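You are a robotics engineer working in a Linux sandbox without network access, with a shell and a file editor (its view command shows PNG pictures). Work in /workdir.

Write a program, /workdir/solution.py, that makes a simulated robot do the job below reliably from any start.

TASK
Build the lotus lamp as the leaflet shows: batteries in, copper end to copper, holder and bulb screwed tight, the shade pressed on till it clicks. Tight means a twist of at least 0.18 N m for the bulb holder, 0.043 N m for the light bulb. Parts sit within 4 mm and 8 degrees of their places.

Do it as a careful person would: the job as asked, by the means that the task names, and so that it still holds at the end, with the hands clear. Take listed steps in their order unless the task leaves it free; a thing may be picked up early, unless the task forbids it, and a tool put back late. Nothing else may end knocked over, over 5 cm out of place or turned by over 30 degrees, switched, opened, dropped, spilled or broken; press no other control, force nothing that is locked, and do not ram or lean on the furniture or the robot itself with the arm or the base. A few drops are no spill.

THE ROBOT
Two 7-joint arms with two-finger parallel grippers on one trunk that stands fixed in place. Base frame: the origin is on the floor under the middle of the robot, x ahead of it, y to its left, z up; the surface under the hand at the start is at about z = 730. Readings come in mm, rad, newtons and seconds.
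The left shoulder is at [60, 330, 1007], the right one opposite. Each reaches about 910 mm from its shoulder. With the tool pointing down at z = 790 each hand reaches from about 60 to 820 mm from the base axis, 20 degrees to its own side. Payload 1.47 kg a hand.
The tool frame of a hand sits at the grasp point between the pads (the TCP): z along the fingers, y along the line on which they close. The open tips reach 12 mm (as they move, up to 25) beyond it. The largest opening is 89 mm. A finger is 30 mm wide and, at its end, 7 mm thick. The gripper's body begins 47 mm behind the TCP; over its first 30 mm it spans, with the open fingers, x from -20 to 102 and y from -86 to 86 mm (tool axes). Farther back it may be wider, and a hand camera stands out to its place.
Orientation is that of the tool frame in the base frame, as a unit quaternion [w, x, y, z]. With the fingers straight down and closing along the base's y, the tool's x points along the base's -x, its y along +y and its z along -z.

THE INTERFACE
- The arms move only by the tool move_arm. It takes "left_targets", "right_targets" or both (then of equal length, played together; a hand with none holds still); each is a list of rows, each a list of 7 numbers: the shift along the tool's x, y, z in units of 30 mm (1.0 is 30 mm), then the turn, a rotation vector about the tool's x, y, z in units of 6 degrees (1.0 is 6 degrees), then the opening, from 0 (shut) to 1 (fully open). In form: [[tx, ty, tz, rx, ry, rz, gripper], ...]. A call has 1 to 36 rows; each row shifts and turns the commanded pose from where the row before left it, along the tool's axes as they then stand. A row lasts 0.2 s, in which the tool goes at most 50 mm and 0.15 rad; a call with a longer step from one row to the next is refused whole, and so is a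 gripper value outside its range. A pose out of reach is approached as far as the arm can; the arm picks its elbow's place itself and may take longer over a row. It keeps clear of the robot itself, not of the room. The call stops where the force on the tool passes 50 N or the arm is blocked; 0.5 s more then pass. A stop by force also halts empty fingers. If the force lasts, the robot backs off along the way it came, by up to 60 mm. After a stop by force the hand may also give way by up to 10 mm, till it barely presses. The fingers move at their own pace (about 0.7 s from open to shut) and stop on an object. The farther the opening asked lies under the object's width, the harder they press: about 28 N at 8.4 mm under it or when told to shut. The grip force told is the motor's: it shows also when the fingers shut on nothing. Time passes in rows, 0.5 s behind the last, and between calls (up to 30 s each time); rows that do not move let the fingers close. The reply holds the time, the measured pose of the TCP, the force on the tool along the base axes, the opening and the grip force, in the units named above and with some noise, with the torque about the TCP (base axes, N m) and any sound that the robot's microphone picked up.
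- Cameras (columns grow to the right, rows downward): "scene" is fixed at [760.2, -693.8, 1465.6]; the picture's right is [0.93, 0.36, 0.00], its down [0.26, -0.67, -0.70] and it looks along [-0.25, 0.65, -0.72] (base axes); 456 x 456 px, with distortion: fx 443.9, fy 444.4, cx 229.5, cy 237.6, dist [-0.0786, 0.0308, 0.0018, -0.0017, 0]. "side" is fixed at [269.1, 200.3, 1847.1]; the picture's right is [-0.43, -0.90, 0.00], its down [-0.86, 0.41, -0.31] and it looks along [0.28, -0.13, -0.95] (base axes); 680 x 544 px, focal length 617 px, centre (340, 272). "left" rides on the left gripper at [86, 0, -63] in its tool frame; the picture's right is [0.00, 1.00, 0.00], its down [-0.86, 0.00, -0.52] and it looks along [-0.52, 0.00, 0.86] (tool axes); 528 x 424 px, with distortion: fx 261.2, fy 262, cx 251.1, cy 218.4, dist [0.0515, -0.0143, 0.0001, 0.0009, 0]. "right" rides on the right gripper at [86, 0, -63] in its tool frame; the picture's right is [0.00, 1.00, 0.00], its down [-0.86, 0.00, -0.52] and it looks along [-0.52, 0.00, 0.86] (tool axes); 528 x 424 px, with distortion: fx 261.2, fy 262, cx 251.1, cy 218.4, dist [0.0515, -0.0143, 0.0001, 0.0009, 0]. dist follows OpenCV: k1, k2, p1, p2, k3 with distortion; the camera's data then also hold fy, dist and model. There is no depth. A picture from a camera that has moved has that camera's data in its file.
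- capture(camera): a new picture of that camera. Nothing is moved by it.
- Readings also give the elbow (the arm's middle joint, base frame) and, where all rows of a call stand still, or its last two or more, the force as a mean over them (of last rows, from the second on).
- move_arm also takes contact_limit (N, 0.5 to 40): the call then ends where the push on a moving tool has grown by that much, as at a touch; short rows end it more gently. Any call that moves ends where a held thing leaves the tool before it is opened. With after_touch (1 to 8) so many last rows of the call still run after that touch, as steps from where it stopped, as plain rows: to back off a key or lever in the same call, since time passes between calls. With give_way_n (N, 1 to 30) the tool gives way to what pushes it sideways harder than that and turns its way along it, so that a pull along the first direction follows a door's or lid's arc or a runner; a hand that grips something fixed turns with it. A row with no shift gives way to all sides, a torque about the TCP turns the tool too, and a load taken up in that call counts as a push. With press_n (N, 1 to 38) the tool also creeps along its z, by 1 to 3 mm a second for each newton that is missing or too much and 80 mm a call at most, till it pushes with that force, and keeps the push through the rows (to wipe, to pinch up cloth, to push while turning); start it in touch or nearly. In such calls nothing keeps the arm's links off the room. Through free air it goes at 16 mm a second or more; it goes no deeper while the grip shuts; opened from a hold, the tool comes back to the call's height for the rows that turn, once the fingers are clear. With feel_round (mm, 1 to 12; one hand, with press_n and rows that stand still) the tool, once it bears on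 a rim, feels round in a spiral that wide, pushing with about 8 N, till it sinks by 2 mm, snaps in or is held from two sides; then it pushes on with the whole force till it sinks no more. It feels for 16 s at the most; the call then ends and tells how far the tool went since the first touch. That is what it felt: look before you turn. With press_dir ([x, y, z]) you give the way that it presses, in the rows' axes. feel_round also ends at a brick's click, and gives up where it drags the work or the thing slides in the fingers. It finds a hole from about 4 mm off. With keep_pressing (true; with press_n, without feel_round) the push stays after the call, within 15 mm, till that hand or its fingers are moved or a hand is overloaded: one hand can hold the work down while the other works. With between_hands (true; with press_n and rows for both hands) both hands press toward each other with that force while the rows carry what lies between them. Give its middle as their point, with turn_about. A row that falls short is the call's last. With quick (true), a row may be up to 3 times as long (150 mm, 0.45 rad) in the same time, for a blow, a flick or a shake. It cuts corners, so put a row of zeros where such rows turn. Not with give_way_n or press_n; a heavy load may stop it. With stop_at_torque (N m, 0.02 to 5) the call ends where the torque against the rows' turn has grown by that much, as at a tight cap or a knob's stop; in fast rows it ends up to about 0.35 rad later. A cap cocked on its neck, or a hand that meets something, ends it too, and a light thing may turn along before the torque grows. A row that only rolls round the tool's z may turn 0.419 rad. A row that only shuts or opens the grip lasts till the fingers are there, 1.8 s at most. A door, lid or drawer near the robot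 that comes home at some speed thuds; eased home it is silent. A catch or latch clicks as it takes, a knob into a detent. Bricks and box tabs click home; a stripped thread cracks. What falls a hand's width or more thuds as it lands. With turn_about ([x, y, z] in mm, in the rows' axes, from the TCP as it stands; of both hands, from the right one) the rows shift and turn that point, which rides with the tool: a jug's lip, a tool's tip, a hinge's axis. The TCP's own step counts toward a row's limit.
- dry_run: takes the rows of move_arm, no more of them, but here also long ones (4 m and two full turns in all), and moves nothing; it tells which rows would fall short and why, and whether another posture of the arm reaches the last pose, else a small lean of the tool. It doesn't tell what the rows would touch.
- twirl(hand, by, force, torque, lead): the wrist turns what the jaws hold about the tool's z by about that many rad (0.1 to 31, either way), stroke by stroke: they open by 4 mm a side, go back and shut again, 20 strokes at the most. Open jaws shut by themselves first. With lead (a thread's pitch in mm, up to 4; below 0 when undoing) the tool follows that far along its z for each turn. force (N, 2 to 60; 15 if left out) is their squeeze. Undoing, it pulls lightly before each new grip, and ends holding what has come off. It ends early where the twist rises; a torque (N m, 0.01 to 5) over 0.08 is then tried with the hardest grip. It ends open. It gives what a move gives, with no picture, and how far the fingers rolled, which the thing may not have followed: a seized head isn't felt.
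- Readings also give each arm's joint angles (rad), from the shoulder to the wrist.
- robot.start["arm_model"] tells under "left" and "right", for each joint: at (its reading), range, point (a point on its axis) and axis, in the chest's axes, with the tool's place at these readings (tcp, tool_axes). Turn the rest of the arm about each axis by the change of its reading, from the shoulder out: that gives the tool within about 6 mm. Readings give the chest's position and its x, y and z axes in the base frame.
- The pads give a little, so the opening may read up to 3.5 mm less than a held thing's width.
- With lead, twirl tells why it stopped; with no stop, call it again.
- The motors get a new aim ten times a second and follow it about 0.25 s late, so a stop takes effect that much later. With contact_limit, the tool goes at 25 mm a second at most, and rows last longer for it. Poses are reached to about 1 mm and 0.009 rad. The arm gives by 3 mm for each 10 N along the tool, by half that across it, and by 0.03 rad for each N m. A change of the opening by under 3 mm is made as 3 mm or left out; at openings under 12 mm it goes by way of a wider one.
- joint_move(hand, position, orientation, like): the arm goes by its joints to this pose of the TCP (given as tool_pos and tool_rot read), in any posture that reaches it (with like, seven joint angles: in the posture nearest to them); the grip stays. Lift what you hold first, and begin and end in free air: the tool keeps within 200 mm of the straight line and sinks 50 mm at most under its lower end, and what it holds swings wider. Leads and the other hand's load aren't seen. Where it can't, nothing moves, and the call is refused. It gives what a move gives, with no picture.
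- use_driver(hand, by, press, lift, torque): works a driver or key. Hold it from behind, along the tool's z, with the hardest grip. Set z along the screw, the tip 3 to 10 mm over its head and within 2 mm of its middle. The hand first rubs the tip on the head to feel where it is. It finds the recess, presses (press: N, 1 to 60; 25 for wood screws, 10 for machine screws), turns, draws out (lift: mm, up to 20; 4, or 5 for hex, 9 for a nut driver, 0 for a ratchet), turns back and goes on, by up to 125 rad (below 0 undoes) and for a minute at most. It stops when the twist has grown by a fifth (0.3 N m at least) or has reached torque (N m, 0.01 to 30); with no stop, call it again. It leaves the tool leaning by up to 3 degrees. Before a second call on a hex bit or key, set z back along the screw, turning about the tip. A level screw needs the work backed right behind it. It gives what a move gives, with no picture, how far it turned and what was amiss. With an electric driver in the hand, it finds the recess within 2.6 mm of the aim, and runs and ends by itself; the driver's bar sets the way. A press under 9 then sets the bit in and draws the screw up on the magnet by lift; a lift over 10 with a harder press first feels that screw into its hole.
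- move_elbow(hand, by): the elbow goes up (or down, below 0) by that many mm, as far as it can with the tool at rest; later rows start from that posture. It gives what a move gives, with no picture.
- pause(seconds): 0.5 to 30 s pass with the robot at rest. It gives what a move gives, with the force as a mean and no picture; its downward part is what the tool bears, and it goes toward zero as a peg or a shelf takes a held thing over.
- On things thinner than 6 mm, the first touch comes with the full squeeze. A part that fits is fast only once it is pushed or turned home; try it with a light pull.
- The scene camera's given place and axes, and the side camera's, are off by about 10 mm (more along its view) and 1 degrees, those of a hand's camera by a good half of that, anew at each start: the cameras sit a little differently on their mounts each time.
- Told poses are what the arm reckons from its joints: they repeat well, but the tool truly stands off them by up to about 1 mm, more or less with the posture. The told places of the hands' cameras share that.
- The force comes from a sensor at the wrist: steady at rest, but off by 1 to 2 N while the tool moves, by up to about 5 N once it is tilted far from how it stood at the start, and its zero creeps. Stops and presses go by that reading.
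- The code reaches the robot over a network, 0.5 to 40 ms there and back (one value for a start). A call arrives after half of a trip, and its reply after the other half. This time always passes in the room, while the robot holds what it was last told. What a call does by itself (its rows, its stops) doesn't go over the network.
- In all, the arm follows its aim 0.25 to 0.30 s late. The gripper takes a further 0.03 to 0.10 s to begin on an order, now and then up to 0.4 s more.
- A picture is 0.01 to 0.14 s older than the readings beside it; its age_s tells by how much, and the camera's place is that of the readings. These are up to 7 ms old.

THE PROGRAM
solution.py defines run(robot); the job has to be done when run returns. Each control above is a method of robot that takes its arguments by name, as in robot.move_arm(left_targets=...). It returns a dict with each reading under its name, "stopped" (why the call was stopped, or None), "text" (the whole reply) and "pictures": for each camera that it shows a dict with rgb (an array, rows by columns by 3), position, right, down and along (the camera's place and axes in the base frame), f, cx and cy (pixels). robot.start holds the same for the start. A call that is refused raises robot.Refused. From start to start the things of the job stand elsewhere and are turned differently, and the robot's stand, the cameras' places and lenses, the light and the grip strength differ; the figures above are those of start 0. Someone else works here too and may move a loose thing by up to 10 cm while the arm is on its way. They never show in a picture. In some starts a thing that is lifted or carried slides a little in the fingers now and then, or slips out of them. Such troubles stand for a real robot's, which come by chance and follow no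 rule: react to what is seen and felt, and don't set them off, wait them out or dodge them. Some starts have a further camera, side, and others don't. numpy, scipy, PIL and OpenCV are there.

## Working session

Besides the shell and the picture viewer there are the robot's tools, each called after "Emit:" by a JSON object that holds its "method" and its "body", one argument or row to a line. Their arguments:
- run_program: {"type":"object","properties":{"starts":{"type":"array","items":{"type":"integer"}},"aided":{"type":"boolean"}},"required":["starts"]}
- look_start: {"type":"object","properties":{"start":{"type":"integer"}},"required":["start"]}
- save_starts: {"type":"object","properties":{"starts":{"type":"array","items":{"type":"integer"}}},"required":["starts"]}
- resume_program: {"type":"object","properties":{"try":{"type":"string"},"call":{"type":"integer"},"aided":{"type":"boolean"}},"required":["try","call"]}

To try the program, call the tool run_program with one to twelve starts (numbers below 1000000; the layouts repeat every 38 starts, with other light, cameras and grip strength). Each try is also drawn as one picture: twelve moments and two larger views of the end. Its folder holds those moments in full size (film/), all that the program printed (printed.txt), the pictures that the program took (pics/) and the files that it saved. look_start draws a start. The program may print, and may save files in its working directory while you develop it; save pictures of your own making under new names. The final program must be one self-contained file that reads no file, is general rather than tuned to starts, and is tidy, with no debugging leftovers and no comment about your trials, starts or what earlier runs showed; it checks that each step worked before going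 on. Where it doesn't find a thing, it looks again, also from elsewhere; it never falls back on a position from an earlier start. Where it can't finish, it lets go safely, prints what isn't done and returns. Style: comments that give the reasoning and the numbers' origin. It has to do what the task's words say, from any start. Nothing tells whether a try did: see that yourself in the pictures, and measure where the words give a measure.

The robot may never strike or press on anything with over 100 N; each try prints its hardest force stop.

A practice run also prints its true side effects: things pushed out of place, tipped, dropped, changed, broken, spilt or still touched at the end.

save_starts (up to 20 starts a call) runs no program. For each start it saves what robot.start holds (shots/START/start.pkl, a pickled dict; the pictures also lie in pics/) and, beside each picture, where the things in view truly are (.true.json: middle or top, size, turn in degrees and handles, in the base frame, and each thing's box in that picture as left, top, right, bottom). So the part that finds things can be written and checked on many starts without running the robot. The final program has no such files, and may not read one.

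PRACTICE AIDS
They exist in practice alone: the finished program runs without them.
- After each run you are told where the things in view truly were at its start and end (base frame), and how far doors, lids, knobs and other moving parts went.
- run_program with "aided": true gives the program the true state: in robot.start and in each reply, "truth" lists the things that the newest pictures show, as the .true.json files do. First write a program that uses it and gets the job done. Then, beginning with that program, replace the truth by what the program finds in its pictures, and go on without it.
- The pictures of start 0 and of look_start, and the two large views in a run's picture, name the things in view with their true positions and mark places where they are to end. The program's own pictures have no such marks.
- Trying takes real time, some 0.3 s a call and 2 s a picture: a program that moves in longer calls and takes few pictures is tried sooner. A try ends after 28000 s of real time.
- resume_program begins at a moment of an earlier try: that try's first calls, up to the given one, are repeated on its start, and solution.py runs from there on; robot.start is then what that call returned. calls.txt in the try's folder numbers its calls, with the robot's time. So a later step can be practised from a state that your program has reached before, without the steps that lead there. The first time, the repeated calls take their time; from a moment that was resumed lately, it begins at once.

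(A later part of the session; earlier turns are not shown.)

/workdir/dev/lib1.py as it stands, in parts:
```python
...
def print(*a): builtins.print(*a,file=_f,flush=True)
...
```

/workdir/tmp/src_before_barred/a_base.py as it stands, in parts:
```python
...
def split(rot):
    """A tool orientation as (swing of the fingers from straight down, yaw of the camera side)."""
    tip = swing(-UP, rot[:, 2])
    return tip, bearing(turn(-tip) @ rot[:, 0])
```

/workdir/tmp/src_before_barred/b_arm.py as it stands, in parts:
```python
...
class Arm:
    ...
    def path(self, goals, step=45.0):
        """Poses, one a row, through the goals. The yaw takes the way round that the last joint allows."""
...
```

Emit:
{"method": "run_program", "body": {
  "starts": [287,288,289,290,291,292,293,294,295,296,297,298]
}}

```text
start 287: the program ran to its end; ended at 1312 s after 719 calls; force stops 0; side effects: none; picture: runs/067_start287/film.png
truly, at the start (base frame, mm): lamp foot middle [552.0, 149.0, 844.0], turned 10.0 degrees; battery middle [403.0, -18.0, 743.0], turned -91.0 degrees; battery middle [403.0, -83.0, 743.0], turned -91.0 degrees; foot cover middle [647.0, -246.0, 756.0], turned 2.0 degrees; stem sleeve middle [325.0, -139.0, 738.0], turned 170.0 degrees; leaf pair middle [661.0, -87.0, 743.0], turned 104.0 degrees; stem sleeve middle [535.0, -258.0, 744.0], turned -121.0 degrees; leaf pair middle [563.0, -71.0, 743.0], turned -91.0 degrees; stem sleeve middle [436.0, -131.0, 744.0], turned -75.0 degrees; calyx middle [398.0, 379.0, 743.0], turned -121.0 degrees; large petal tier middle [568.0, 586.0, 752.0], turned 1.0 degrees; spacer middle [629.0, 487.0, 740.0], turned -68.0 degrees; medium petal tier middle [677.0, 304.0, 752.0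], turned 98.0 degrees; spacer middle [506.0, 346.0, 740.0], turned -143.0 degrees; small petal tier middle [391.0, 523.0, 758.0], turned -151.0 degrees; stamen crown middle [450.0, 283.0, 741.0], turned 8.0 degrees
truly, at the end (base frame, mm): lamp foot middle [430.0, 90.0, 844.0], turned -28.0 degrees; battery middle [452.0, 78.0, 751.0], turned -28.0 degrees; battery middle [408.0, 102.0, 751.0], turned 152.0 degrees; foot cover middle [430.0, 90.0, 764.0], turned 65.0 degrees; stem sleeve middle [430.0, 91.0, 820.0], turned -142.0 degrees; leaf pair middle [430.0, 91.0, 835.0], turned -59.0 degrees; stem sleeve middle [430.0, 91.0, 848.0], turned -52.0 degrees; leaf pair middle [430.0, 91.0, 807.0], turned 31.0 degrees; stem sleeve middle [430.0, 90.0, 792.0], turned 88.0 degrees; calyx middle [427.0, 92.0, 863.0], turned 148.0 degrees; large petal tier middle [430.0, 91.0, 885.0], turned -86.0 degrees; spacer middle [431.0, 90.0, 915.0], turned -173.0 degrees; medium petal tier middle [431.0, 90.0, 915.0], turned 4.0 degrees; spacer middle [430.0, 91.0, 890.0], turned 118.0 degrees; small petal tier middle [431.0, 90.0, 942.0], turned 92.0 degrees; stamen crown middle [431.0, 90.0, 941.0], turned -69.0 degrees
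The lamp is built.

start 288: the program ran to its end; ended at 1284 s after 768 calls; force stops 0; side effects: none; picture: runs/067_start288/film.png
truly, at the start (base frame, mm): lamp foot middle [549.0, 1.0, 844.0], turned -69.0 degrees; battery middle [440.0, -169.0, 743.0], turned -90.0 degrees; battery middle [440.0, -234.0, 743.0], turned -90.0 degrees; foot cover middle [625.0, -451.0, 756.0], turned 132.0 degrees; stem sleeve middle [425.0, -379.0, 744.0], turned -84.0 degrees; leaf pair middle [670.0, -161.0, 743.0], turned 93.0 degrees; stem sleeve middle [512.0, -429.0, 744.0], turned -72.0 degrees; leaf pair middle [601.0, -279.0, 743.0], turned 179.0 degrees; stem sleeve middle [724.0, -220.0, 738.0], turned 11.0 degrees; calyx middle [540.0, 277.0, 743.0], turned -84.0 degrees; large petal tier middle [677.0, 438.0, 752.0], turned 92.0 degrees; spacer middle [459.0, 282.0, 740.0], turned -84.0 degrees; medium petal tier middle [700.0, 217.0, 757.0], turned 43.0 degrees; spacer middle [387.0, 310.0, 734.0], turned -71.0 degrees; small petal tier middle [515.0, 444.0, 758.0], turned -45.0 degrees; stamen crown middle [476.0, 176.0, 741.0], turned -154.0 degrees
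truly, at the end (base frame, mm): lamp foot middle [457.0, -29.0, 844.0], turned -137.0 degrees; battery middle [476.0, -12.0, 751.0], turned 43.0 degrees; battery middle [438.0, -46.0, 751.0], turned -137.0 degrees; foot cover middle [457.0, -30.0, 764.0], turned -17.0 degrees; stem sleeve middle [457.0, -30.0, 820.0], turned 13.0 degrees; leaf pair middle [457.0, -30.0, 807.0], turned -77.0 degrees; stem sleeve middle [457.0, -30.0, 848.0], turned 10.0 degrees; leaf pair middle [457.0, -29.0, 835.0], turned -170.0 degrees; stem sleeve middle [456.0, -29.0, 792.0], turned -118.0 degrees; calyx middle [453.0, -31.0, 863.0], turned -139.0 degrees; large petal tier middle [456.0, -30.0, 885.0], turned -19.0 degrees; spacer middle [456.0, -29.0, 890.0], turned -151.0 degrees; medium petal tier middle [456.0, -29.0, 915.0], turned -45.0 degrees; spacer middle [456.0, -29.0, 915.0], turned -153.0 degrees; small petal tier middle [456.0, -29.0, 942.0], turned -138.0 degrees; stamen crown middle [456.0, -29.0, 941.0], turned 138.0 degrees
At the first battery: the lamp has been moved.
The lamp is built.

start 289: the program ran to its end; ended at 1649 s after 934 calls; force stops 0; side effects: none; picture: runs/067_start289/film.png
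truly, at the start (base frame, mm): lamp foot middle [584.0, 175.0, 844.0], turned -47.0 degrees; battery middle [503.0, 29.0, 743.0], turned -89.0 degrees; battery middle [504.0, -36.0, 743.0], turned -89.0 degrees; foot cover middle [682.0, -257.0, 756.0], turned -176.0 degrees; stem sleeve middle [686.0, -128.0, 744.0], turned -10.0 degrees; leaf pair middle [769.0, -62.0, 743.0], turned -50.0 degrees; stem sleeve middle [565.0, -248.0, 744.0], turned -131.0 degrees; leaf pair middle [663.0, -20.0, 743.0], turned -89.0 degrees; stem sleeve middle [558.0, -62.0, 744.0], turned -55.0 degrees; calyx middle [552.0, 455.0, 743.0], turned -93.0 degrees; large petal tier middle [737.0, 544.0, 752.0], turned -68.0 degrees; spacer middle [599.0, 601.0, 740.0], turned -133.0 degrees; medium petal tier middle [649.0, 335.0, 757.0], turned 178.0 degrees; spacer middle [588.0, 656.0, 739.0], turned 158.0 degrees; small petal tier middle [500.0, 627.0, 758.0], turned -172.0 degrees; stamen crown middle [430.0, 333.0, 739.0], turned 125.0 degrees
truly, at the end (base frame, mm): lamp foot middle [617.0, 136.0, 844.0], turned -25.0 degrees; battery middle [595.0, 147.0, 751.0], turned 155.0 degrees; battery middle [640.0, 125.0, 751.0], turned -25.0 degrees; foot cover middle [618.0, 136.0, 764.0], turned -120.0 degrees; stem sleeve middle [617.0, 136.0, 820.0], turned 78.0 degrees; leaf pair middle [617.0, 136.0, 835.0], turned 123.0 degrees; stem sleeve middle [617.0, 136.0, 848.0], turned -61.0 degrees; leaf pair middle [617.0, 136.0, 807.0], turned -145.0 degrees; stem sleeve middle [618.0, 136.0, 792.0], turned 130.0 degrees; calyx middle [613.0, 135.0, 863.0], turned -167.0 degrees; large petal tier middle [617.0, 136.0, 885.0], turned 154.0 degrees; spacer middle [617.0,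 136.0, 890.0], turned 112.0 degrees; medium petal tier middle [617.0, 136.0, 915.0], turned 62.0 degrees; spacer middle [617.0, 136.0, 915.0], turned -25.0 degrees; small petal tier middle [617.0, 136.0, 942.0], turned 96.0 degrees; stamen crown middle [617.0, 136.0, 941.0], turned 30.0 degrees
At the light bulb at 236 mm: there is no way to grip the light bulb.
At the light bulb at 236 mm: there is no way to grip the light bulb.
At the light bulb at 236 mm: there is no way to grip the light bulb.
The lamp is built.

start 290: the program ran to its end; ended at 1257 s after 748 calls; force stops 0; side effects: none; picture: runs/067_start290/film.png
truly, at the start (base frame, mm): lamp foot middle [661.0, 174.0, 844.0], turned 25.0 degrees; battery middle [510.0, 25.0, 743.0], turned -92.0 degrees; battery middle [508.0, -40.0, 743.0], turned -92.0 degrees; foot cover middle [774.0, -257.0, 754.0], turned 37.0 degrees; stem sleeve middle [760.0, -146.0, 744.0], turned 145.0 degrees; leaf pair middle [743.0, -34.0, 743.0], turned -92.0 degrees; stem sleeve middle [605.0, -189.0, 744.0], turned 145.0 degrees; leaf pair middle [668.0, -31.0, 743.0], turned -92.0 degrees; stem sleeve middle [462.0, 27.0, 744.0], turned 83.0 degrees; calyx middle [616.0, 625.0, 743.0], turned -89.0 degrees; large petal tier middle [766.0, 626.0, 752.0], turned -6.0 degrees; spacer middle [494.0, 548.0, 740.0], turned 106.0 degrees; medium petal tier middle [728.0, 407.0, 757.0], turned 105.0 degrees; spacer middle [503.0, 326.0, 734.0], turned -112.0 degrees; small petal tier middle [487.0, 646.0, 758.0], turned -147.0 degrees; stamen crown middle [513.0, 389.0, 741.0], turned -55.0 degrees
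truly, at the end (base frame, mm): lamp foot middle [485.0, 128.0, 844.0], turned -21.0 degrees; battery middle [508.0, 119.0, 751.0], turned -21.0 degrees; battery middle [462.0, 138.0, 751.0], turned 159.0 degrees; foot cover middle [485.0, 129.0, 764.0], turned 56.0 degrees; stem sleeve middle [485.0, 129.0, 848.0], turned -135.0 degrees; leaf pair middle [485.0, 129.0, 835.0], turned -50.0 degrees; stem sleeve middle [485.0, 128.0, 820.0], turned -151.0 degrees; leaf pair middle [485.0, 128.0, 807.0], turned -141.0 degrees; stem sleeve middle [486.0, 129.0, 792.0], turned 170.0 degrees; calyx middle [481.0, 130.0, 863.0], turned 161.0 degrees; large petal tier middle [485.0, 129.0, 885.0], turned -139.0 degrees; spacer middle [485.0, 128.0, 915.0], turned -12.0 degrees; medium petal tier middle [486.0, 129.0, 915.0], turned 8.0 degrees; spacer middle [485.0, 128.0, 890.0], turned 155.0 degrees; small petal tier middle [485.0, 129.0, 942.0], turned 99.0 degrees; stamen crown middle [485.0, 129.0, 941.0], turned -159.0 degrees
The lamp is built.

start 291: the program ran to its end; ended at 1278 s after 745 calls; force stops 0; side effects: none; picture: runs/067_start291/film.png
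truly, at the start (base frame, mm): lamp foot middle [553.0, 87.0, 844.0], turned -94.0 degrees; battery middle [440.0, -69.0, 743.0], turned -90.0 degrees; battery middle [440.0, -134.0, 743.0], turned -90.0 degrees; foot cover middle [672.0, -311.0, 756.0], turned 32.0 degrees; stem sleeve middle [491.0, -89.0, 744.0], turned -111.0 degrees; leaf pair middle [718.0, -111.0, 742.0], turned -146.0 degrees; stem sleeve middle [373.0, -106.0, 738.0], turned 95.0 degrees; leaf pair middle [600.0, -120.0, 743.0], turned -90.0 degrees; stem sleeve middle [375.0, -210.0, 738.0], turned -94.0 degrees; calyx middle [511.0, 363.0, 743.0], turned -93.0 degrees; large petal tier middle [666.0, 426.0, 752.0], turned 10.0 degrees; spacer middle [432.0, 380.0, 740.0], turned -93.0 degrees; medium petal tier middle [703.0, 244.0, 757.0], turned -19.0 degrees; spacer middle [447.0, 294.0, 740.0], turned 123.0 degrees; small petal tier middle [445.0, 544.0, 758.0], turned 23.0 degrees; stamen crown middle [512.0, 243.0, 741.0], turned 43.0 degrees
truly, at the end (base frame, mm): lamp foot middle [436.0, 87.0, 844.0], turned -20.0 degrees; battery middle [412.0, 96.0, 751.0], turned 160.0 degrees; battery middle [459.0, 78.0, 751.0], turned -20.0 degrees; foot cover middle [436.0, 87.0, 764.0], turned 101.0 degrees; stem sleeve middle [435.0, 87.0, 792.0], turned -3.0 degrees; leaf pair middle [436.0, 88.0, 835.0], turned -50.0 degrees; stem sleeve middle [436.0, 88.0, 820.0], turned -82.0 degrees; leaf pair middle [435.0, 87.0, 807.0], turned 40.0 degrees; stem sleeve middle [436.0, 87.0, 848.0], turned -37.0 degrees; calyx middle [432.0, 86.0, 863.0], turned -166.0 degrees; large petal tier middle [436.0, 87.0, 885.0], turned -80.0 degrees; spacer middle [436.0, 87.0, 915.0], turned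 177.0 degrees; medium petal tier middle [436.0, 87.0, 915.0], turned -110.0 degrees; spacer middle [436.0, 87.0, 890.0], turned 45.0 degrees; small petal tier middle [436.0, 87.0, 942.0], turned -80.0 degrees; stamen crown middle [436.0, 87.0, 941.0], turned -78.0 degrees
At the first battery: the lamp has been moved.
The lamp is built.

start 292: the program ran to its end; ended at 1208 s after 700 calls; force stops 0; side effects: none; picture: runs/067_start292/film.png
truly, at the start (base frame, mm): lamp foot middle [637.0, -14.0, 844.0], turned -178.0 degrees; battery middle [490.0, -169.0, 743.0], turned -90.0 degrees; battery middle [490.0, -234.0, 743.0], turned -90.0 degrees; foot cover middle [735.0, -411.0, 756.0], turned 164.0 degrees; stem sleeve middle [495.0, -270.0, 744.0], turned -39.0 degrees; leaf pair middle [529.0, -374.0, 743.0], turned 10.0 degrees; stem sleeve middle [494.0, -115.0, 738.0], turned -172.0 degrees; leaf pair middle [650.0, -220.0, 743.0], turned -90.0 degrees; stem sleeve middle [773.0, -295.0, 738.0], turned -172.0 degrees; calyx middle [576.0, 249.0, 743.0], turned -86.0 degrees; large petal tier middle [747.0, 436.0, 752.0], turned 163.0 degrees; spacer middle [589.0, 316.0, 740.0], turned 5.0 degrees; medium petal tier middle [706.0, 173.0, 757.0], turned 12.0 degrees; spacer middle [556.0, 120.0, 740.0], turned -72.0 degrees; small petal tier middle [492.0, 363.0, 758.0], turned -134.0 degrees; stamen crown middle [426.0, 128.0, 735.0], turned 136.0 degrees
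truly, at the end (base frame, mm): lamp foot middle [495.0, 10.0, 844.0], turned 144.0 degrees; battery middle [515.0, -5.0, 751.0], turned -36.0 degrees; battery middle [476.0, 25.0, 751.0], turned 145.0 degrees; foot cover middle [495.0, 10.0, 764.0], turned 48.0 degrees; stem sleeve middle [496.0, 11.0, 820.0], turned 83.0 degrees; leaf pair middle [496.0, 11.0, 835.0], turned -66.0 degrees; stem sleeve middle [496.0, 10.0, 792.0], turned -107.0 degrees; leaf pair middle [495.0, 10.0, 807.0], turned 22.0 degrees; stem sleeve middle [495.0, 10.0, 848.0], turned -73.0 degrees; calyx middle [492.0, 8.0, 863.0], turned -146.0 degrees; large petal tier middle [496.0, 10.0, 885.0], turned 85.0 degrees; spacer middle [495.0, 10.0, 915.0], turned -81.0 degrees; medium petal tier middle [496.0, 10.0, 915.0], turned -68.0 degrees; spacer middle [495.0, 11.0, 890.0], turned -104.0 degrees; small petal tier middle [495.0, 11.0, 942.0], turned 141.0 degrees; stamen crown middle [495.0, 10.0, 941.0], turned 157.0 degrees
The lamp is built.

start 293: the program ran to its end; ended at 1231 s after 717 calls; force stops 0; side effects: none; picture: runs/067_start293/film.png
truly, at the start (base frame, mm): lamp foot middle [629.0, 103.0, 844.0], turned -122.0 degrees; battery middle [566.0, -80.0, 743.0], turned -94.0 degrees; battery middle [561.0, -144.0, 743.0], turned -94.0 degrees; foot cover middle [819.0, -261.0, 756.0], turned -13.0 degrees; stem sleeve middle [667.0, -158.0, 744.0], turned -130.0 degrees; leaf pair middle [820.0, -98.0, 743.0], turned -119.0 degrees; stem sleeve middle [610.0, -27.0, 738.0], turned 178.0 degrees; leaf pair middle [721.0, -143.0, 743.0], turned -94.0 degrees; stem sleeve middle [476.0, -55.0, 738.0], turned 104.0 degrees; calyx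 middle [590.0, 359.0, 743.0], turned -87.0 degrees; large petal tier middle [814.0, 470.0, 747.0], turned -176.0 degrees; spacer middle [510.0, 339.0, 740.0], turned -171.0 degrees; medium petal tier middle [788.0, 314.0, 757.0], turned -77.0 degrees; spacer middle [695.0, 246.0, 740.0], turned 2.0 degrees; small petal tier middle [554.0, 532.0, 758.0], turned -101.0 degrees; stamen crown middle [678.0, 327.0, 741.0], turned 5.0 degrees
truly, at the end (base frame, mm): lamp foot middle [531.0, 28.0, 844.0], turned -34.0 degrees; battery middle [511.0, 42.0, 751.0], turned 146.0 degrees; battery middle [552.0, 13.0, 751.0], turned -34.0 degrees; foot cover middle [532.0, 27.0, 764.0], turned 123.0 degrees; stem sleeve middle [531.0, 28.0, 848.0], turned -80.0 degrees; leaf pair middle [531.0, 28.0, 835.0], turned -64.0 degrees; stem sleeve middle [531.0, 28.0, 792.0], turned -131.0 degrees; leaf pair middle [531.0, 28.0, 807.0], turned -154.0 degrees; stem sleeve middle [531.0, 28.0, 820.0], turned -67.0 degrees; calyx middle [528.0, 28.0, 863.0], turned -179.0 degrees; large petal tier middle [531.0, 28.0, 885.0], turned 144.0 degrees; spacer middle [531.0, 28.0, 915.0], turned 94.0 degrees; medium petal tier middle [531.0, 28.0, 915.0], turned 178.0 degrees; spacer middle [531.0, 28.0, 890.0], turned -77.0 degrees; small petal tier middle [531.0, 28.0, 942.0], turned 148.0 degrees; stamen crown middle [531.0, 28.0, 941.0], turned -89.0 degrees
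The lamp is built.

start 294: the program ran to its end; ended at 1220 s after 722 calls; force stops 0; side effects: none; picture: runs/067_start294/film.png
truly, at the start (base frame, mm): lamp foot middle [500.0, 148.0, 844.0], turned -66.0 degrees; battery middle [396.0, -53.0, 743.0], turned -82.0 degrees; battery middle [406.0, -118.0, 743.0], turned -82.0 degrees; foot cover middle [675.0, -283.0, 755.0], turned -103.0 degrees; stem sleeve middle [327.0, -140.0, 738.0], turned -76.0 degrees; leaf pair middle [655.0, -35.0, 743.0], turned -95.0 degrees; stem sleeve middle [468.0, -43.0, 744.0], turned 34.0 degrees; leaf pair middle [562.0, -80.0, 743.0], turned -82.0 degrees; stem sleeve middle [435.0, -261.0, 744.0], turned -135.0 degrees; calyx middle [394.0, 431.0, 743.0], turned -10.0 degrees; large petal tier middle [582.0, 534.0, 752.0], turned 34.0 degrees; spacer middle [499.0, 406.0, 740.0], turned -180.0 degrees; medium petal tier middle [620.0, 320.0, 757.0], turned -93.0 degrees; spacer middle [515.0, 360.0, 740.0], turned 156.0 degrees; small petal tier middle [397.0, 572.0, 758.0], turned 79.0 degrees; stamen crown middle [332.0, 287.0, 741.0], turned -152.0 degrees
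truly, at the end (base frame, mm): lamp foot middle [428.0, 92.0, 844.0], turned -37.0 degrees; battery middle [409.0, 107.0, 751.0], turned 143.0 degrees; battery middle [448.0, 77.0, 751.0], turned -37.0 degrees; foot cover middle [429.0, 92.0, 764.0], turned -60.0 degrees; stem sleeve middle [428.0, 92.0, 820.0], turned -24.0 degrees; leaf pair middle [428.0, 92.0, 835.0], turned -69.0 degrees; stem sleeve middle [429.0, 92.0, 792.0], turned 155.0 degrees; leaf pair middle [428.0, 91.0, 807.0], turned 23.0 degrees; stem sleeve middle [428.0, 92.0, 848.0], turned -49.0 degrees; calyx middle [427.0, 88.0, 863.0], turned -109.0 degrees; large petal tier middle [428.0, 92.0, 885.0], turned -96.0 degrees; spacer middle [428.0, 92.0, 915.0], turned 80.0 degrees; medium petal tier middle [428.0, 92.0, 915.0], turned 171.0 degrees; small petal tier middle [428.0, 92.0, 942.0], turned -39.0 degrees; stamen crown middle [428.0, 92.0, 941.0], turned 71.0 degrees; bulb holder middle [428.0, 92.0, 962.0], turned 121.0 degrees
The lamp is built.

start 295: the program ran to its end; ended at 1291 s after 757 calls; force stops 0; side effects: none; picture: runs/067_start295/film.png
truly, at the start (base frame, mm): lamp foot middle [632.0, 49.0, 844.0], turned 27.0 degrees; battery middle [500.0, -117.0, 743.0], turned -92.0 degrees; battery middle [498.0, -182.0, 743.0], turned -92.0 degrees; foot cover middle [728.0, -375.0, 756.0], turned -64.0 degrees; stem sleeve middle [454.0, -333.0, 744.0], turned 42.0 degrees; leaf pair middle [733.0, -175.0, 743.0], turned -92.0 degrees; stem sleeve middle [428.0, -243.0, 738.0], turned -86.0 degrees; leaf pair middle [643.0, -131.0, 743.0], turned 94.0 degrees; stem sleeve middle [429.0, -151.0, 738.0], turned -86.0 degrees; calyx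 middle [545.0, 306.0, 743.0], turned -87.0 degrees; large petal tier middle [660.0, 472.0, 752.0], turned 114.0 degrees; spacer middle [480.0, 346.0, 740.0], turned 41.0 degrees; medium petal tier middle [740.0, 248.0, 757.0], turned -135.0 degrees; spacer middle [590.0, 244.0, 740.0], turned -101.0 degrees; small petal tier middle [458.0, 479.0, 758.0], turned -8.0 degrees; stamen crown middle [595.0, 197.0, 741.0], turned 90.0 degrees
truly, at the end (base frame, mm): lamp foot middle [483.0, 51.0, 844.0], turned -37.0 degrees; battery middle [503.0, 36.0, 751.0], turned -37.0 degrees; battery middle [464.0, 67.0, 751.0], turned 143.0 degrees; foot cover middle [483.0, 51.0, 764.0], turned 167.0 degrees; leaf pair middle [483.0, 51.0, 835.0], turned -69.0 degrees; stem sleeve middle [483.0, 51.0, 820.0], turned 93.0 degrees; leaf pair middle [483.0, 51.0, 807.0], turned 21.0 degrees; stem sleeve middle [483.0, 51.0, 792.0], turned -3.0 degrees; calyx middle [480.0, 49.0, 863.0], turned -144.0 degrees; large petal tier middle [483.0, 51.0, 885.0], turned 24.0 degrees; spacer middle [484.0, 51.0, 915.0], turned -55.0 degrees; medium petal tier middle [483.0, 52.0, 915.0], turned 113.0 degrees; spacer middle [484.0, 52.0, 890.0], turned -106.0 degrees; small petal tier middle [484.0, 51.0, 942.0], turned -100.0 degrees; stamen crown middle [483.0, 52.0, 941.0], turned 79.0 degrees; bulb holder middle [483.0, 51.0, 962.0], turned -104.0 degrees
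At the first battery: the lamp has been moved.
The lamp is built.

start 296: the program ran to its end; ended at 1343 s after 807 calls; force stops 0; side effects: none; picture: runs/067_start296/film.png
truly, at the start (base frame, mm): lamp foot middle [512.0, 49.0, 844.0], turned 132.0 degrees; battery middle [340.0, -119.0, 743.0], turned -90.0 degrees; battery middle [340.0, -184.0, 743.0], turned -90.0 degrees; foot cover middle [590.0, -413.0, 754.0], turned 127.0 degrees; stem sleeve middle [319.0, -337.0, 744.0], turned 62.0 degrees; leaf pair middle [619.0, -181.0, 741.0], turned 111.0 degrees; stem sleeve middle [280.0, -148.0, 738.0], turned 108.0 degrees; leaf pair middle [500.0, -170.0, 743.0], turned -90.0 degrees; stem sleeve middle [372.0, -313.0, 744.0], turned 164.0 degrees; calyx middle [321.0, 323.0, 743.0], turned 84.0 degrees; large petal tier middle [539.0, 488.0, 752.0], turned -71.0 degrees; spacer middle [406.0, 372.0, 740.0], turned -25.0 degrees; medium petal tier middle [594.0, 253.0, 757.0], turned 22.0 degrees; spacer middle [310.0, 194.0, 740.0], turned -3.0 degrees; small petal tier middle [366.0, 479.0, 758.0], turned -95.0 degrees; stamen crown middle [363.0, 169.0, 741.0], turned 22.0 degrees
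truly, at the end (base frame, mm): lamp foot middle [472.0, 46.0, 844.0], turned 157.0 degrees; battery middle [448.0, 56.0, 751.0], turned 157.0 degrees; battery middle [495.0, 36.0, 751.0], turned -23.0 degrees; foot cover middle [472.0, 47.0, 764.0], turned -138.0 degrees; stem sleeve middle [472.0, 46.0, 848.0], turned -146.0 degrees; leaf pair middle [472.0, 47.0, 835.0], turned -53.0 degrees; stem sleeve middle [472.0, 47.0, 792.0], turned 121.0 degrees; leaf pair middle [472.0, 46.0, 807.0], turned 39.0 degrees; stem sleeve middle [472.0, 46.0, 820.0], turned -55.0 degrees; calyx middle [470.0, 49.0, 863.0], turned 123.0 degrees; large petal tier middle [472.0, 46.0, 885.0], turned -141.0 degrees; spacer middle [472.0, 46.0, 915.0], turned -109.0 degrees; medium petal tier middle [472.0, 46.0, 915.0], turned -54.0 degrees; spacer middle [472.0, 46.0, 890.0], turned -56.0 degrees; small petal tier middle [472.0, 46.0, 942.0], turned 159.0 degrees; stamen crown middle [472.0, 46.0, 941.0], turned -62.0 degrees
At the second battery: the left hand cannot get there.
The lamp is built.

start 297: the program ran to its end; ended at 1671 s after 1016 calls; force stops 0; side effects: none; picture: runs/067_start297/film.png
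truly, at the start (base frame, mm): lamp foot middle [549.0, -14.0, 844.0], turned 101.0 degrees; battery middle [441.0, -162.0, 743.0], turned -97.0 degrees; battery middle [434.0, -227.0, 743.0], turned -97.0 degrees; foot cover middle [542.0, -395.0, 756.0], turned 169.0 degrees; stem sleeve middle [435.0, -281.0, 744.0], turned -171.0 degrees; leaf pair middle [666.0, -188.0, 743.0], turned -91.0 degrees; stem sleeve middle [528.0, -306.0, 744.0], turned -45.0 degrees; leaf pair middle [594.0, -232.0, 743.0], turned -97.0 degrees; stem sleeve middle [328.0, -373.0, 738.0], turned -61.0 degrees; calyx middle [442.0, 241.0, 743.0], turned -95.0 degrees; large petal tier middle [655.0, 383.0, 752.0], turned -173.0 degrees; spacer middle [531.0, 335.0, 740.0], turned -92.0 degrees; medium petal tier middle [604.0, 144.0, 757.0], turned 77.0 degrees; spacer middle [354.0, 293.0, 740.0], turned 92.0 degrees; small petal tier middle [371.0, 440.0, 758.0], turned 101.0 degrees; stamen crown middle [363.0, 111.0, 739.0], turned -7.0 degrees
truly, at the end (base frame, mm): lamp foot middle [475.0, 19.0, 844.0], turned -30.0 degrees; battery middle [453.0, 32.0, 751.0], turned 150.0 degrees; battery middle [497.0, 6.0, 751.0], turned -30.0 degrees; foot cover middle [476.0, 19.0, 764.0], turned -54.0 degrees; stem sleeve middle [476.0, 19.0, 792.0], turned -108.0 degrees; leaf pair middle [475.0, 19.0, 835.0], turned 122.0 degrees; stem sleeve middle [475.0, 19.0, 820.0], turned 88.0 degrees; leaf pair middle [475.0, 19.0, 807.0], turned 29.0 degrees; stem sleeve middle [475.0, 20.0, 848.0], turned 32.0 degrees; calyx middle [472.0, 17.0, 863.0], turned -135.0 degrees; large petal tier middle [475.0, 19.0, 885.0], turned 90.0 degrees; spacer middle [475.0, 19.0, 915.0], turned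 167.0 degrees; medium petal tier middle [475.0, 19.0, 915.0], turned 1.0 degrees; spacer middle [475.0, 19.0, 890.0], turned 28.0 degrees; small petal tier middle [475.0, 19.0, 942.0], turned -30.0 degrees; stamen crown middle [475.0, 19.0, 941.0], turned -15.0 degrees
At the first battery: the right hand did not arrive (stopped in row 7 (right hand): the held thing left the tool; the commanded pose is now the measured one).
At the first battery: the right hand does not get to its rest.
At the spacer at 156 mm: the left hand did not arrive (stopped in row 9 (left hand): the held thing left the tool; the commanded pose is now the measured one).
At the stamen crown at 206 mm: the stamen crown has moved.
The lamp is built.

start 298: the program ran to its end; ended at 1263 s after 731 calls; force stops 0; side effects: none; picture: runs/067_start298/film.png
truly, at the start (base frame, mm): lamp foot middle [473.0, 148.0, 844.0], turned 5.0 degrees; battery middle [348.0, -15.0, 743.0], turned -92.0 degrees; battery middle [346.0, -80.0, 743.0], turned -92.0 degrees; foot cover middle [622.0, -272.0, 755.0], turned -106.0 degrees; stem sleeve middle [634.0, -58.0, 738.0], turned -97.0 degrees; leaf pair middle [621.0, -129.0, 742.0], turned 164.0 degrees; stem sleeve middle [577.0, -13.0, 744.0], turned 45.0 degrees; leaf pair middle [506.0, -72.0, 743.0], turned -92.0 degrees; stem sleeve middle [409.0, -140.0, 744.0], turned 165.0 degrees; calyx middle [391.0, 404.0, 743.0], turned -86.0 degrees; large petal tier middle [538.0, 538.0, 752.0], turned -81.0 degrees; spacer middle [307.0, 475.0, 740.0], turned -83.0 degrees; medium petal tier middle [576.0, 322.0, 757.0], turned 100.0 degrees; spacer middle [297.0, 312.0, 740.0], turned -99.0 degrees; small petal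 tier middle [312.0, 556.0, 758.0], turned -81.0 degrees; stamen crown middle [297.0, 411.0, 741.0], turned -139.0 degrees
truly, at the end (base frame, mm): lamp foot middle [431.0, 91.0, 844.0], turned -30.0 degrees; battery middle [452.0, 78.0, 751.0], turned -30.0 degrees; battery middle [410.0, 104.0, 751.0], turned 150.0 degrees; foot cover middle [432.0, 91.0, 764.0], turned -47.0 degrees; stem sleeve middle [432.0, 92.0, 848.0], turned -43.0 degrees; leaf pair middle [431.0, 91.0, 835.0], turned -60.0 degrees; stem sleeve middle [432.0, 91.0, 792.0], turned -128.0 degrees; leaf pair middle [431.0, 91.0, 807.0], turned -150.0 degrees; stem sleeve middle [432.0, 90.0, 820.0], turned -86.0 degrees; calyx middle [429.0, 93.0, 863.0], turned 148.0 degrees; large petal tier middle [431.0, 91.0, 885.0], turned 148.0 degrees; spacer middle [432.0, 91.0, 915.0], turned 146.0 degrees; medium petal tier middle [431.0, 90.0, 915.0], turned 0.0 degrees; spacer middle [432.0, 91.0, 890.0], turned 177.0 degrees; small petal tier middle [432.0, 91.0, 942.0], turned 148.0 degrees; stamen crown middle [432.0, 91.0, 941.0], turned 110.0 degrees
The lamp is built.
```

```bash
cd /workdir && cmp solution.py tmp/final_067.py && echo same && ls runs/067_start287 && cat > yaw67.py <<'EOF'
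# foot, lower leaf, upper leaf, calyx, large, medium, small (true turns at the end, from the run's reply)
T = {287:(-28,31,-59,148,-86,4,92), 288:(-137,-77,-170,-139,-19,-45,-138), 289:(-25,-145,123,-167,154,62,96),
     290:(-21,-141,-50,161,-139,8,99), 291:(-20,40,-50,-166,-80,-110,-80), 292:(144,22,-66,-146,85,-68,141),
     293:(-34,-154,-64,-179,144,178,148), 294:(-37,23,-69,-109,-96,171,-39), 295:(-37,21,-69,-144,24,113,-100),
     296:(157,39,-53,123,-141,-54,159), 297:(-30,29,122,-135,90,1,-30), 298:(-30,-150,-60,148,148,0,148)}
w=lambda a,p:(a+p/2)%p-p/2
for s,(f,*r) in T.items():
    print(s,[w(a-f-y,p) for a,(y,p) in zip(r,((60,180),(150,180),(0,36),(0,60),(30,60),(0,60)))])
EOF
python yaw67.py
```

```text
same
calls.txt
film
film.png
pics
printed.txt
solution.py
287 [-1.0, -1.0, -4.0, 2.0, 2.0, 0.0]
288 [0.0, -3.0, -2.0, -2.0, 2.0, -1.0]
289 [0.0, -2.0, 2.0, -1.0, -3.0, 1.0]
290 [0.0, 1.0, 2.0, 2.0, -1.0, 0.0]
291 [0.0, 0.0, -2.0, 0.0, 0.0, 0.0]
292 [-2.0, 0.0, -2.0, 1.0, -2.0, -3.0]
293 [0.0, 0.0, -1.0, -2.0, 2.0, 2.0]
294 [0.0, -2.0, 0.0, 1.0, -2.0, -2.0]
295 [-2.0, -2.0, 1.0, 1.0, 0.0, -3.0]
296 [2.0, 0.0, 2.0, 2.0, -1.0, 2.0]
297 [-1.0, 2.0, 3.0, 0.0, 1.0, 0.0]
298 [0.0, 0.0, -2.0, -2.0, 0.0, -2.0]
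```

View /workdir/runs/067_start297/film.png

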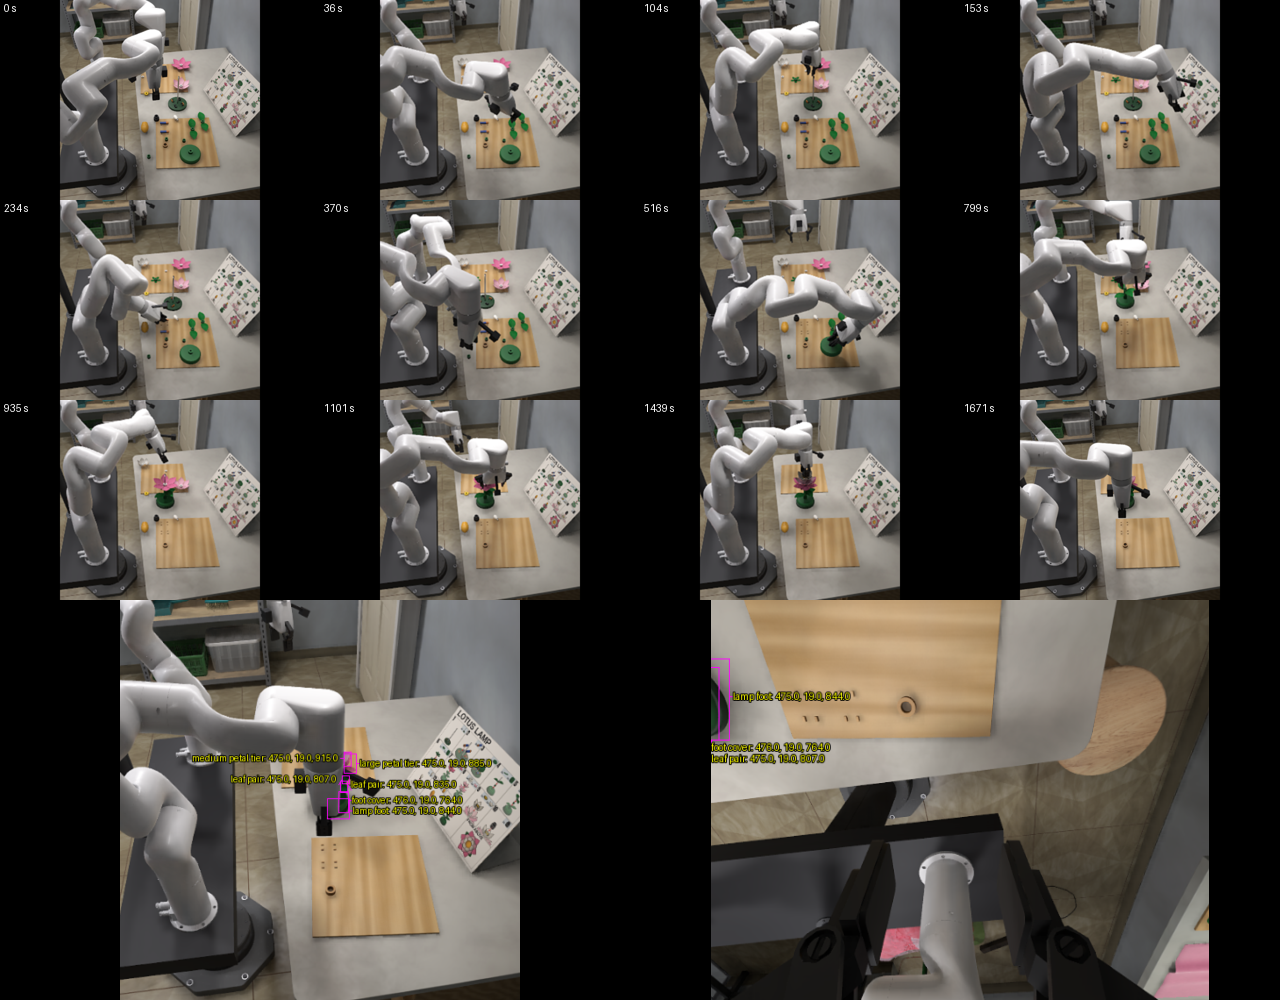

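```bash
cd /workdir && head -5 runs/067_start297/calls.txt | cut -c1-250; grep -n -i "twirl" runs/067_start297/calls.txt | cut -c1-300; tail -22 runs/067_start297/calls.txt | cut -c1-220; ls runs/067_start297/pics | tail -8; ls runs/067_start297/film
```

```text
1 1.0 s move_arm
2 4.4 s joint_move
3 5.5 s move_arm
4 9.2 s joint_move
5 11.5 s move_arm
901:901 1438.8 s twirl
902:902 1486.1 s twirl
939:939 1577.1 s twirl
940:940 1599.8 s twirl
975 1647.1 s capture
976 1649.4 s move_arm
977 1650.3 s move_arm
978 1651.2 s move_arm
979 1652.1 s move_arm
980 1653.1 s move_arm
981 1654.0 s move_arm
982 1654.9 s move_arm
983 1655.8 s move_arm
984 1656.8 s move_arm
985 1657.7 s move_arm
986 1658.6 s move_arm
987 1659.5 s move_arm
988 1660.5 s move_arm
989 1661.9 s move_arm
990 1662.8 s move_arm
991 1664.1 s move_arm
992 1665.0 s move_arm
993 1666.0 s move_arm
994 1667.5 s joint_move
995 1668.4 s move_arm
996 1670.9 s joint_move
983_right.json
983_right.png
986_right.json
986_right.png
989_right.json
989_right.png
992_right.json
992_right.png
00_0s.png
01_36s.png
02_104s.png
03_153s.png
04_234s.png
05_370s.png
06_516s.png
07_799s.png
08_935s.png
09_1101s.png
10_1439s.png
11_1671s.png
```

```bash
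cd /workdir && ls runs/067_start297/pics/*.png | tail -14; cat > end67.py <<'EOF'
import glob, cv2, numpy as np, os
tiles=[]
for d in sorted(glob.glob('/workdir/runs/067_start*')):
    calls=[l.split() for l in open(d+'/calls.txt') if l.split() and l.split()[0].isdigit()]
    last=[int(c[0]) for c in calls if c[-1]=='capture'][-1]
    tw=sum(c[-1]=='twirl' for c in calls)
    after=[c[-1] for c in calls if int(c[0])>last]
    pics=sorted(glob.glob(d+'/pics/*.png'), key=lambda p:int(os.path.basename(p).split('_')[0]))
    print(d[-3:], 'twirls',tw,'calls after last capture',len(after), [os.path.basename(p) for p in pics[-7:]])
EOF
python end67.py
```

```text
runs/067_start297/pics/950_right.png
runs/067_start297/pics/953_right.png
runs/067_start297/pics/963_left.png
runs/067_start297/pics/964_right.png
runs/067_start297/pics/968_left.png
runs/067_start297/pics/971_left.png
runs/067_start297/pics/972_right.png
runs/067_start297/pics/973_left.png
runs/067_start297/pics/976_left.png
runs/067_start297/pics/982_left.png
runs/067_start297/pics/983_right.png
runs/067_start297/pics/986_right.png
runs/067_start297/pics/989_right.png
runs/067_start297/pics/992_right.png
287 twirls 4 calls after last capture 18 ['744_right.png', '745_left.png', '749_right.png', '752_right.png', '753_left.png', '754_right.png', '758_right.png']
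288 twirls 4 calls after last capture 17 ['792_left.png', '793_right.png', '798_left.png', '801_left.png', '802_right.png', '803_left.png', '806_left.png']
289 twirls 4 calls after last capture 16 ['966_right.png', '967_left.png', '972_right.png', '975_right.png', '976_left.png', '977_right.png', '980_right.png']
290 twirls 4 calls after last capture 21 ['768_left.png', '769_right.png', '775_left.png', '778_left.png', '779_right.png', '780_left.png', '783_left.png']
291 twirls 4 calls after last capture 25 ['761_left.png', '762_right.png', '767_left.png', '770_left.png', '771_right.png', '772_left.png', '775_left.png']
292 twirls 4 calls after last capture 17 ['722_left.png', '723_right.png', '729_left.png', '732_left.png', '733_right.png', '734_left.png', '737_left.png']
293 twirls 4 calls after last capture 22 ['738_left.png', '739_right.png', '743_left.png', '746_left.png', '747_right.png', '748_left.png', '751_left.png']
294 twirls 4 calls after last capture 18 ['745_left.png', '746_right.png', '751_left.png', '754_left.png', '755_right.png', '756_left.png', '760_left.png']
295 twirls 4 calls after last capture 16 ['783_left.png', '784_right.png', '789_left.png', '792_left.png', '793_right.png', '794_left.png', '797_left.png']
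296 twirls 4 calls after last capture 20 ['830_left.png', '831_right.png', '836_left.png', '839_left.png', '840_right.png', '841_left.png', '844_left.png']
297 twirls 4 calls after last capture 21 ['1042_left.png', '1043_right.png', '1047_left.png', '1050_left.png', '1051_right.png', '1052_left.png', '1055_left.png']
298 twirls 4 calls after last capture 17 ['756_left.png', '757_right.png', '762_left.png', '765_left.png', '766_right.png', '767_left.png', '770_left.png']
```

```bash
cd /workdir && cat > end67.py <<'EOF'
import glob, cv2, numpy as np, os
tiles=[]
for d in sorted(glob.glob('/workdir/runs/067_start*')):
    pics=sorted(glob.glob(d+'/pics/*.png'), key=lambda p:int(os.path.basename(p).split('_')[0]))
    im=cv2.imread(pics[-3])[20:400,114:414].copy()
    cv2.putText(im,d[-3:],(4,18),cv2.FONT_HERSHEY_SIMPLEX,.6,(0,255,255),2); tiles.append(im)
cv2.imwrite('/workdir/tmp/end67.png',np.vstack([np.hstack(tiles[i:i+4]) for i in (0,4,8)]))
EOF
python end67.py
```

```text
(no output)
```

View /workdir/tmp/end67.png

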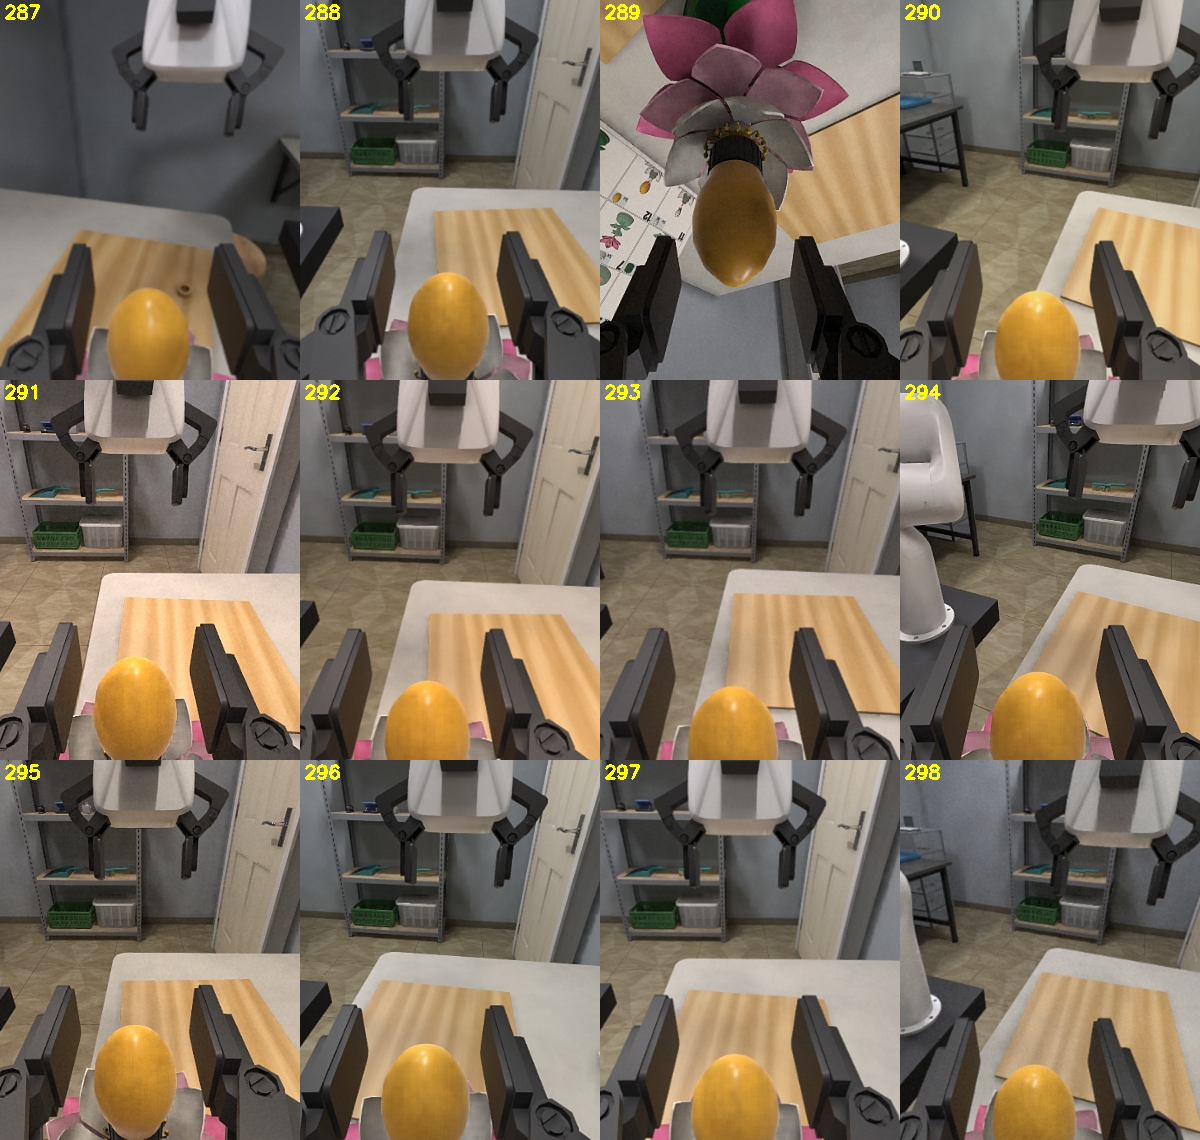

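```bash
cd /workdir && sed -i 's/pics\[-3\])\[20:400,114:414\]/pics[-1])[0:400,114:414]/' end67.py && python end67.py; cat runs/067_start289/printed.txt; sed -n 1,12p solution.py; grep -niE "trial|start [0-9]|earlier run|debug|todo" solution.py
```

```text
At the light bulb at 236 mm: there is no way to grip the light bulb.
At the light bulb at 236 mm: there is no way to grip the light bulb.
At the light bulb at 236 mm: there is no way to grip the light bulb.
The lamp is built.
import itertools

import cv2
import numpy as np
from scipy.optimize import least_squares
from scipy.spatial.transform import Rotation

UP = np.array([0.0, 0.0, 1.0])
TABLE = 730.0           # given height of the table top
BOARD = TABLE + 6       # the two parts boards are 6 mm thick
FULL_GAP = 88.8         # finger gap that the opening 1 reads
```

View /workdir/tmp/end67.png

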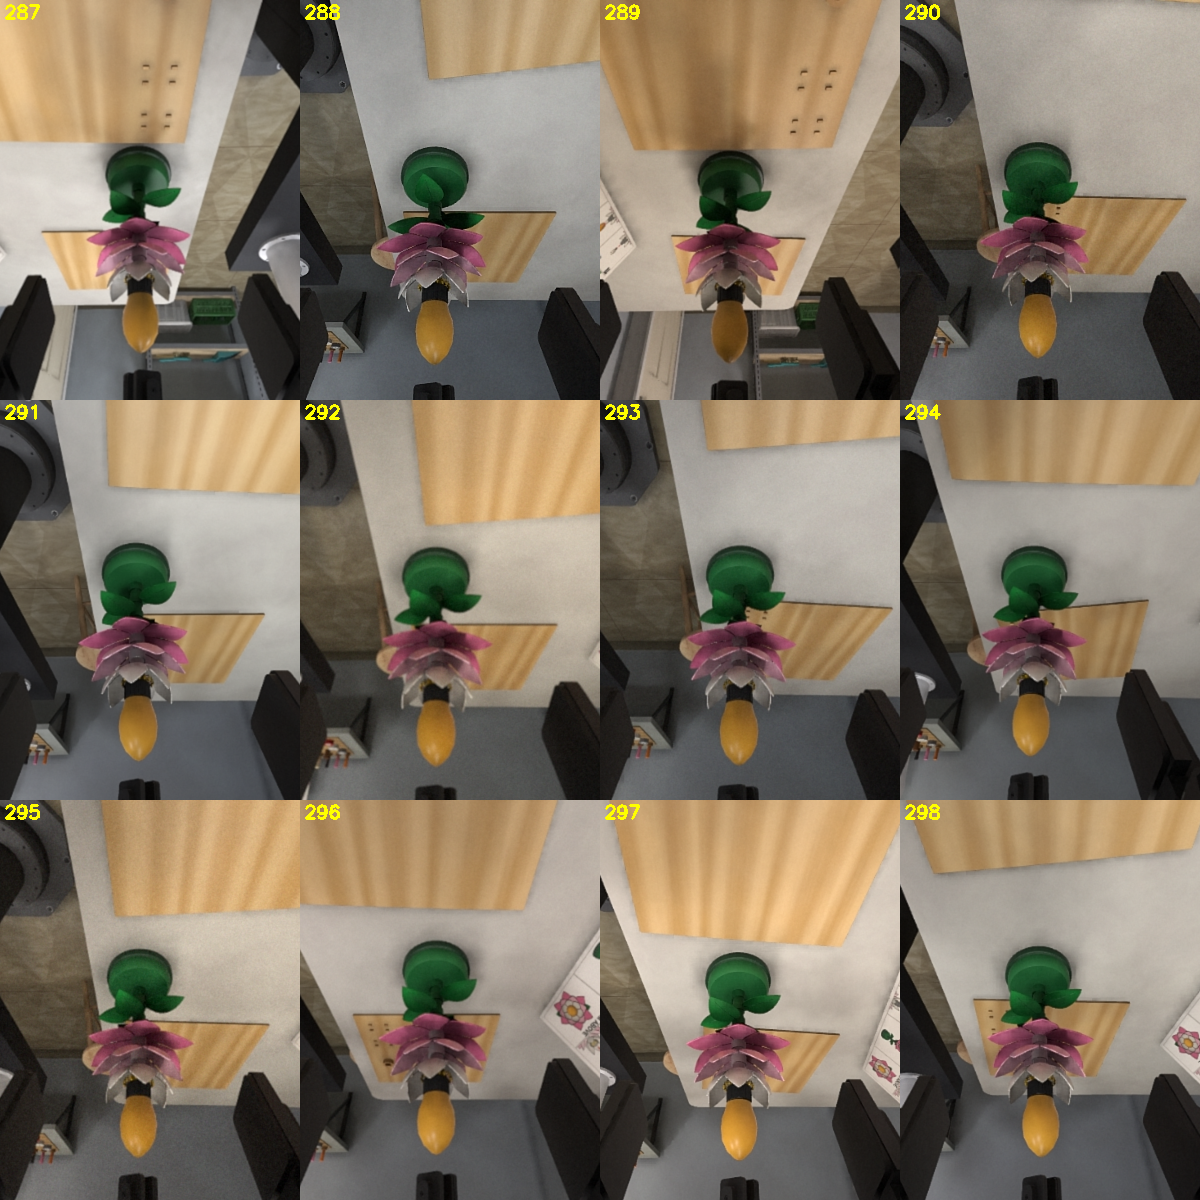

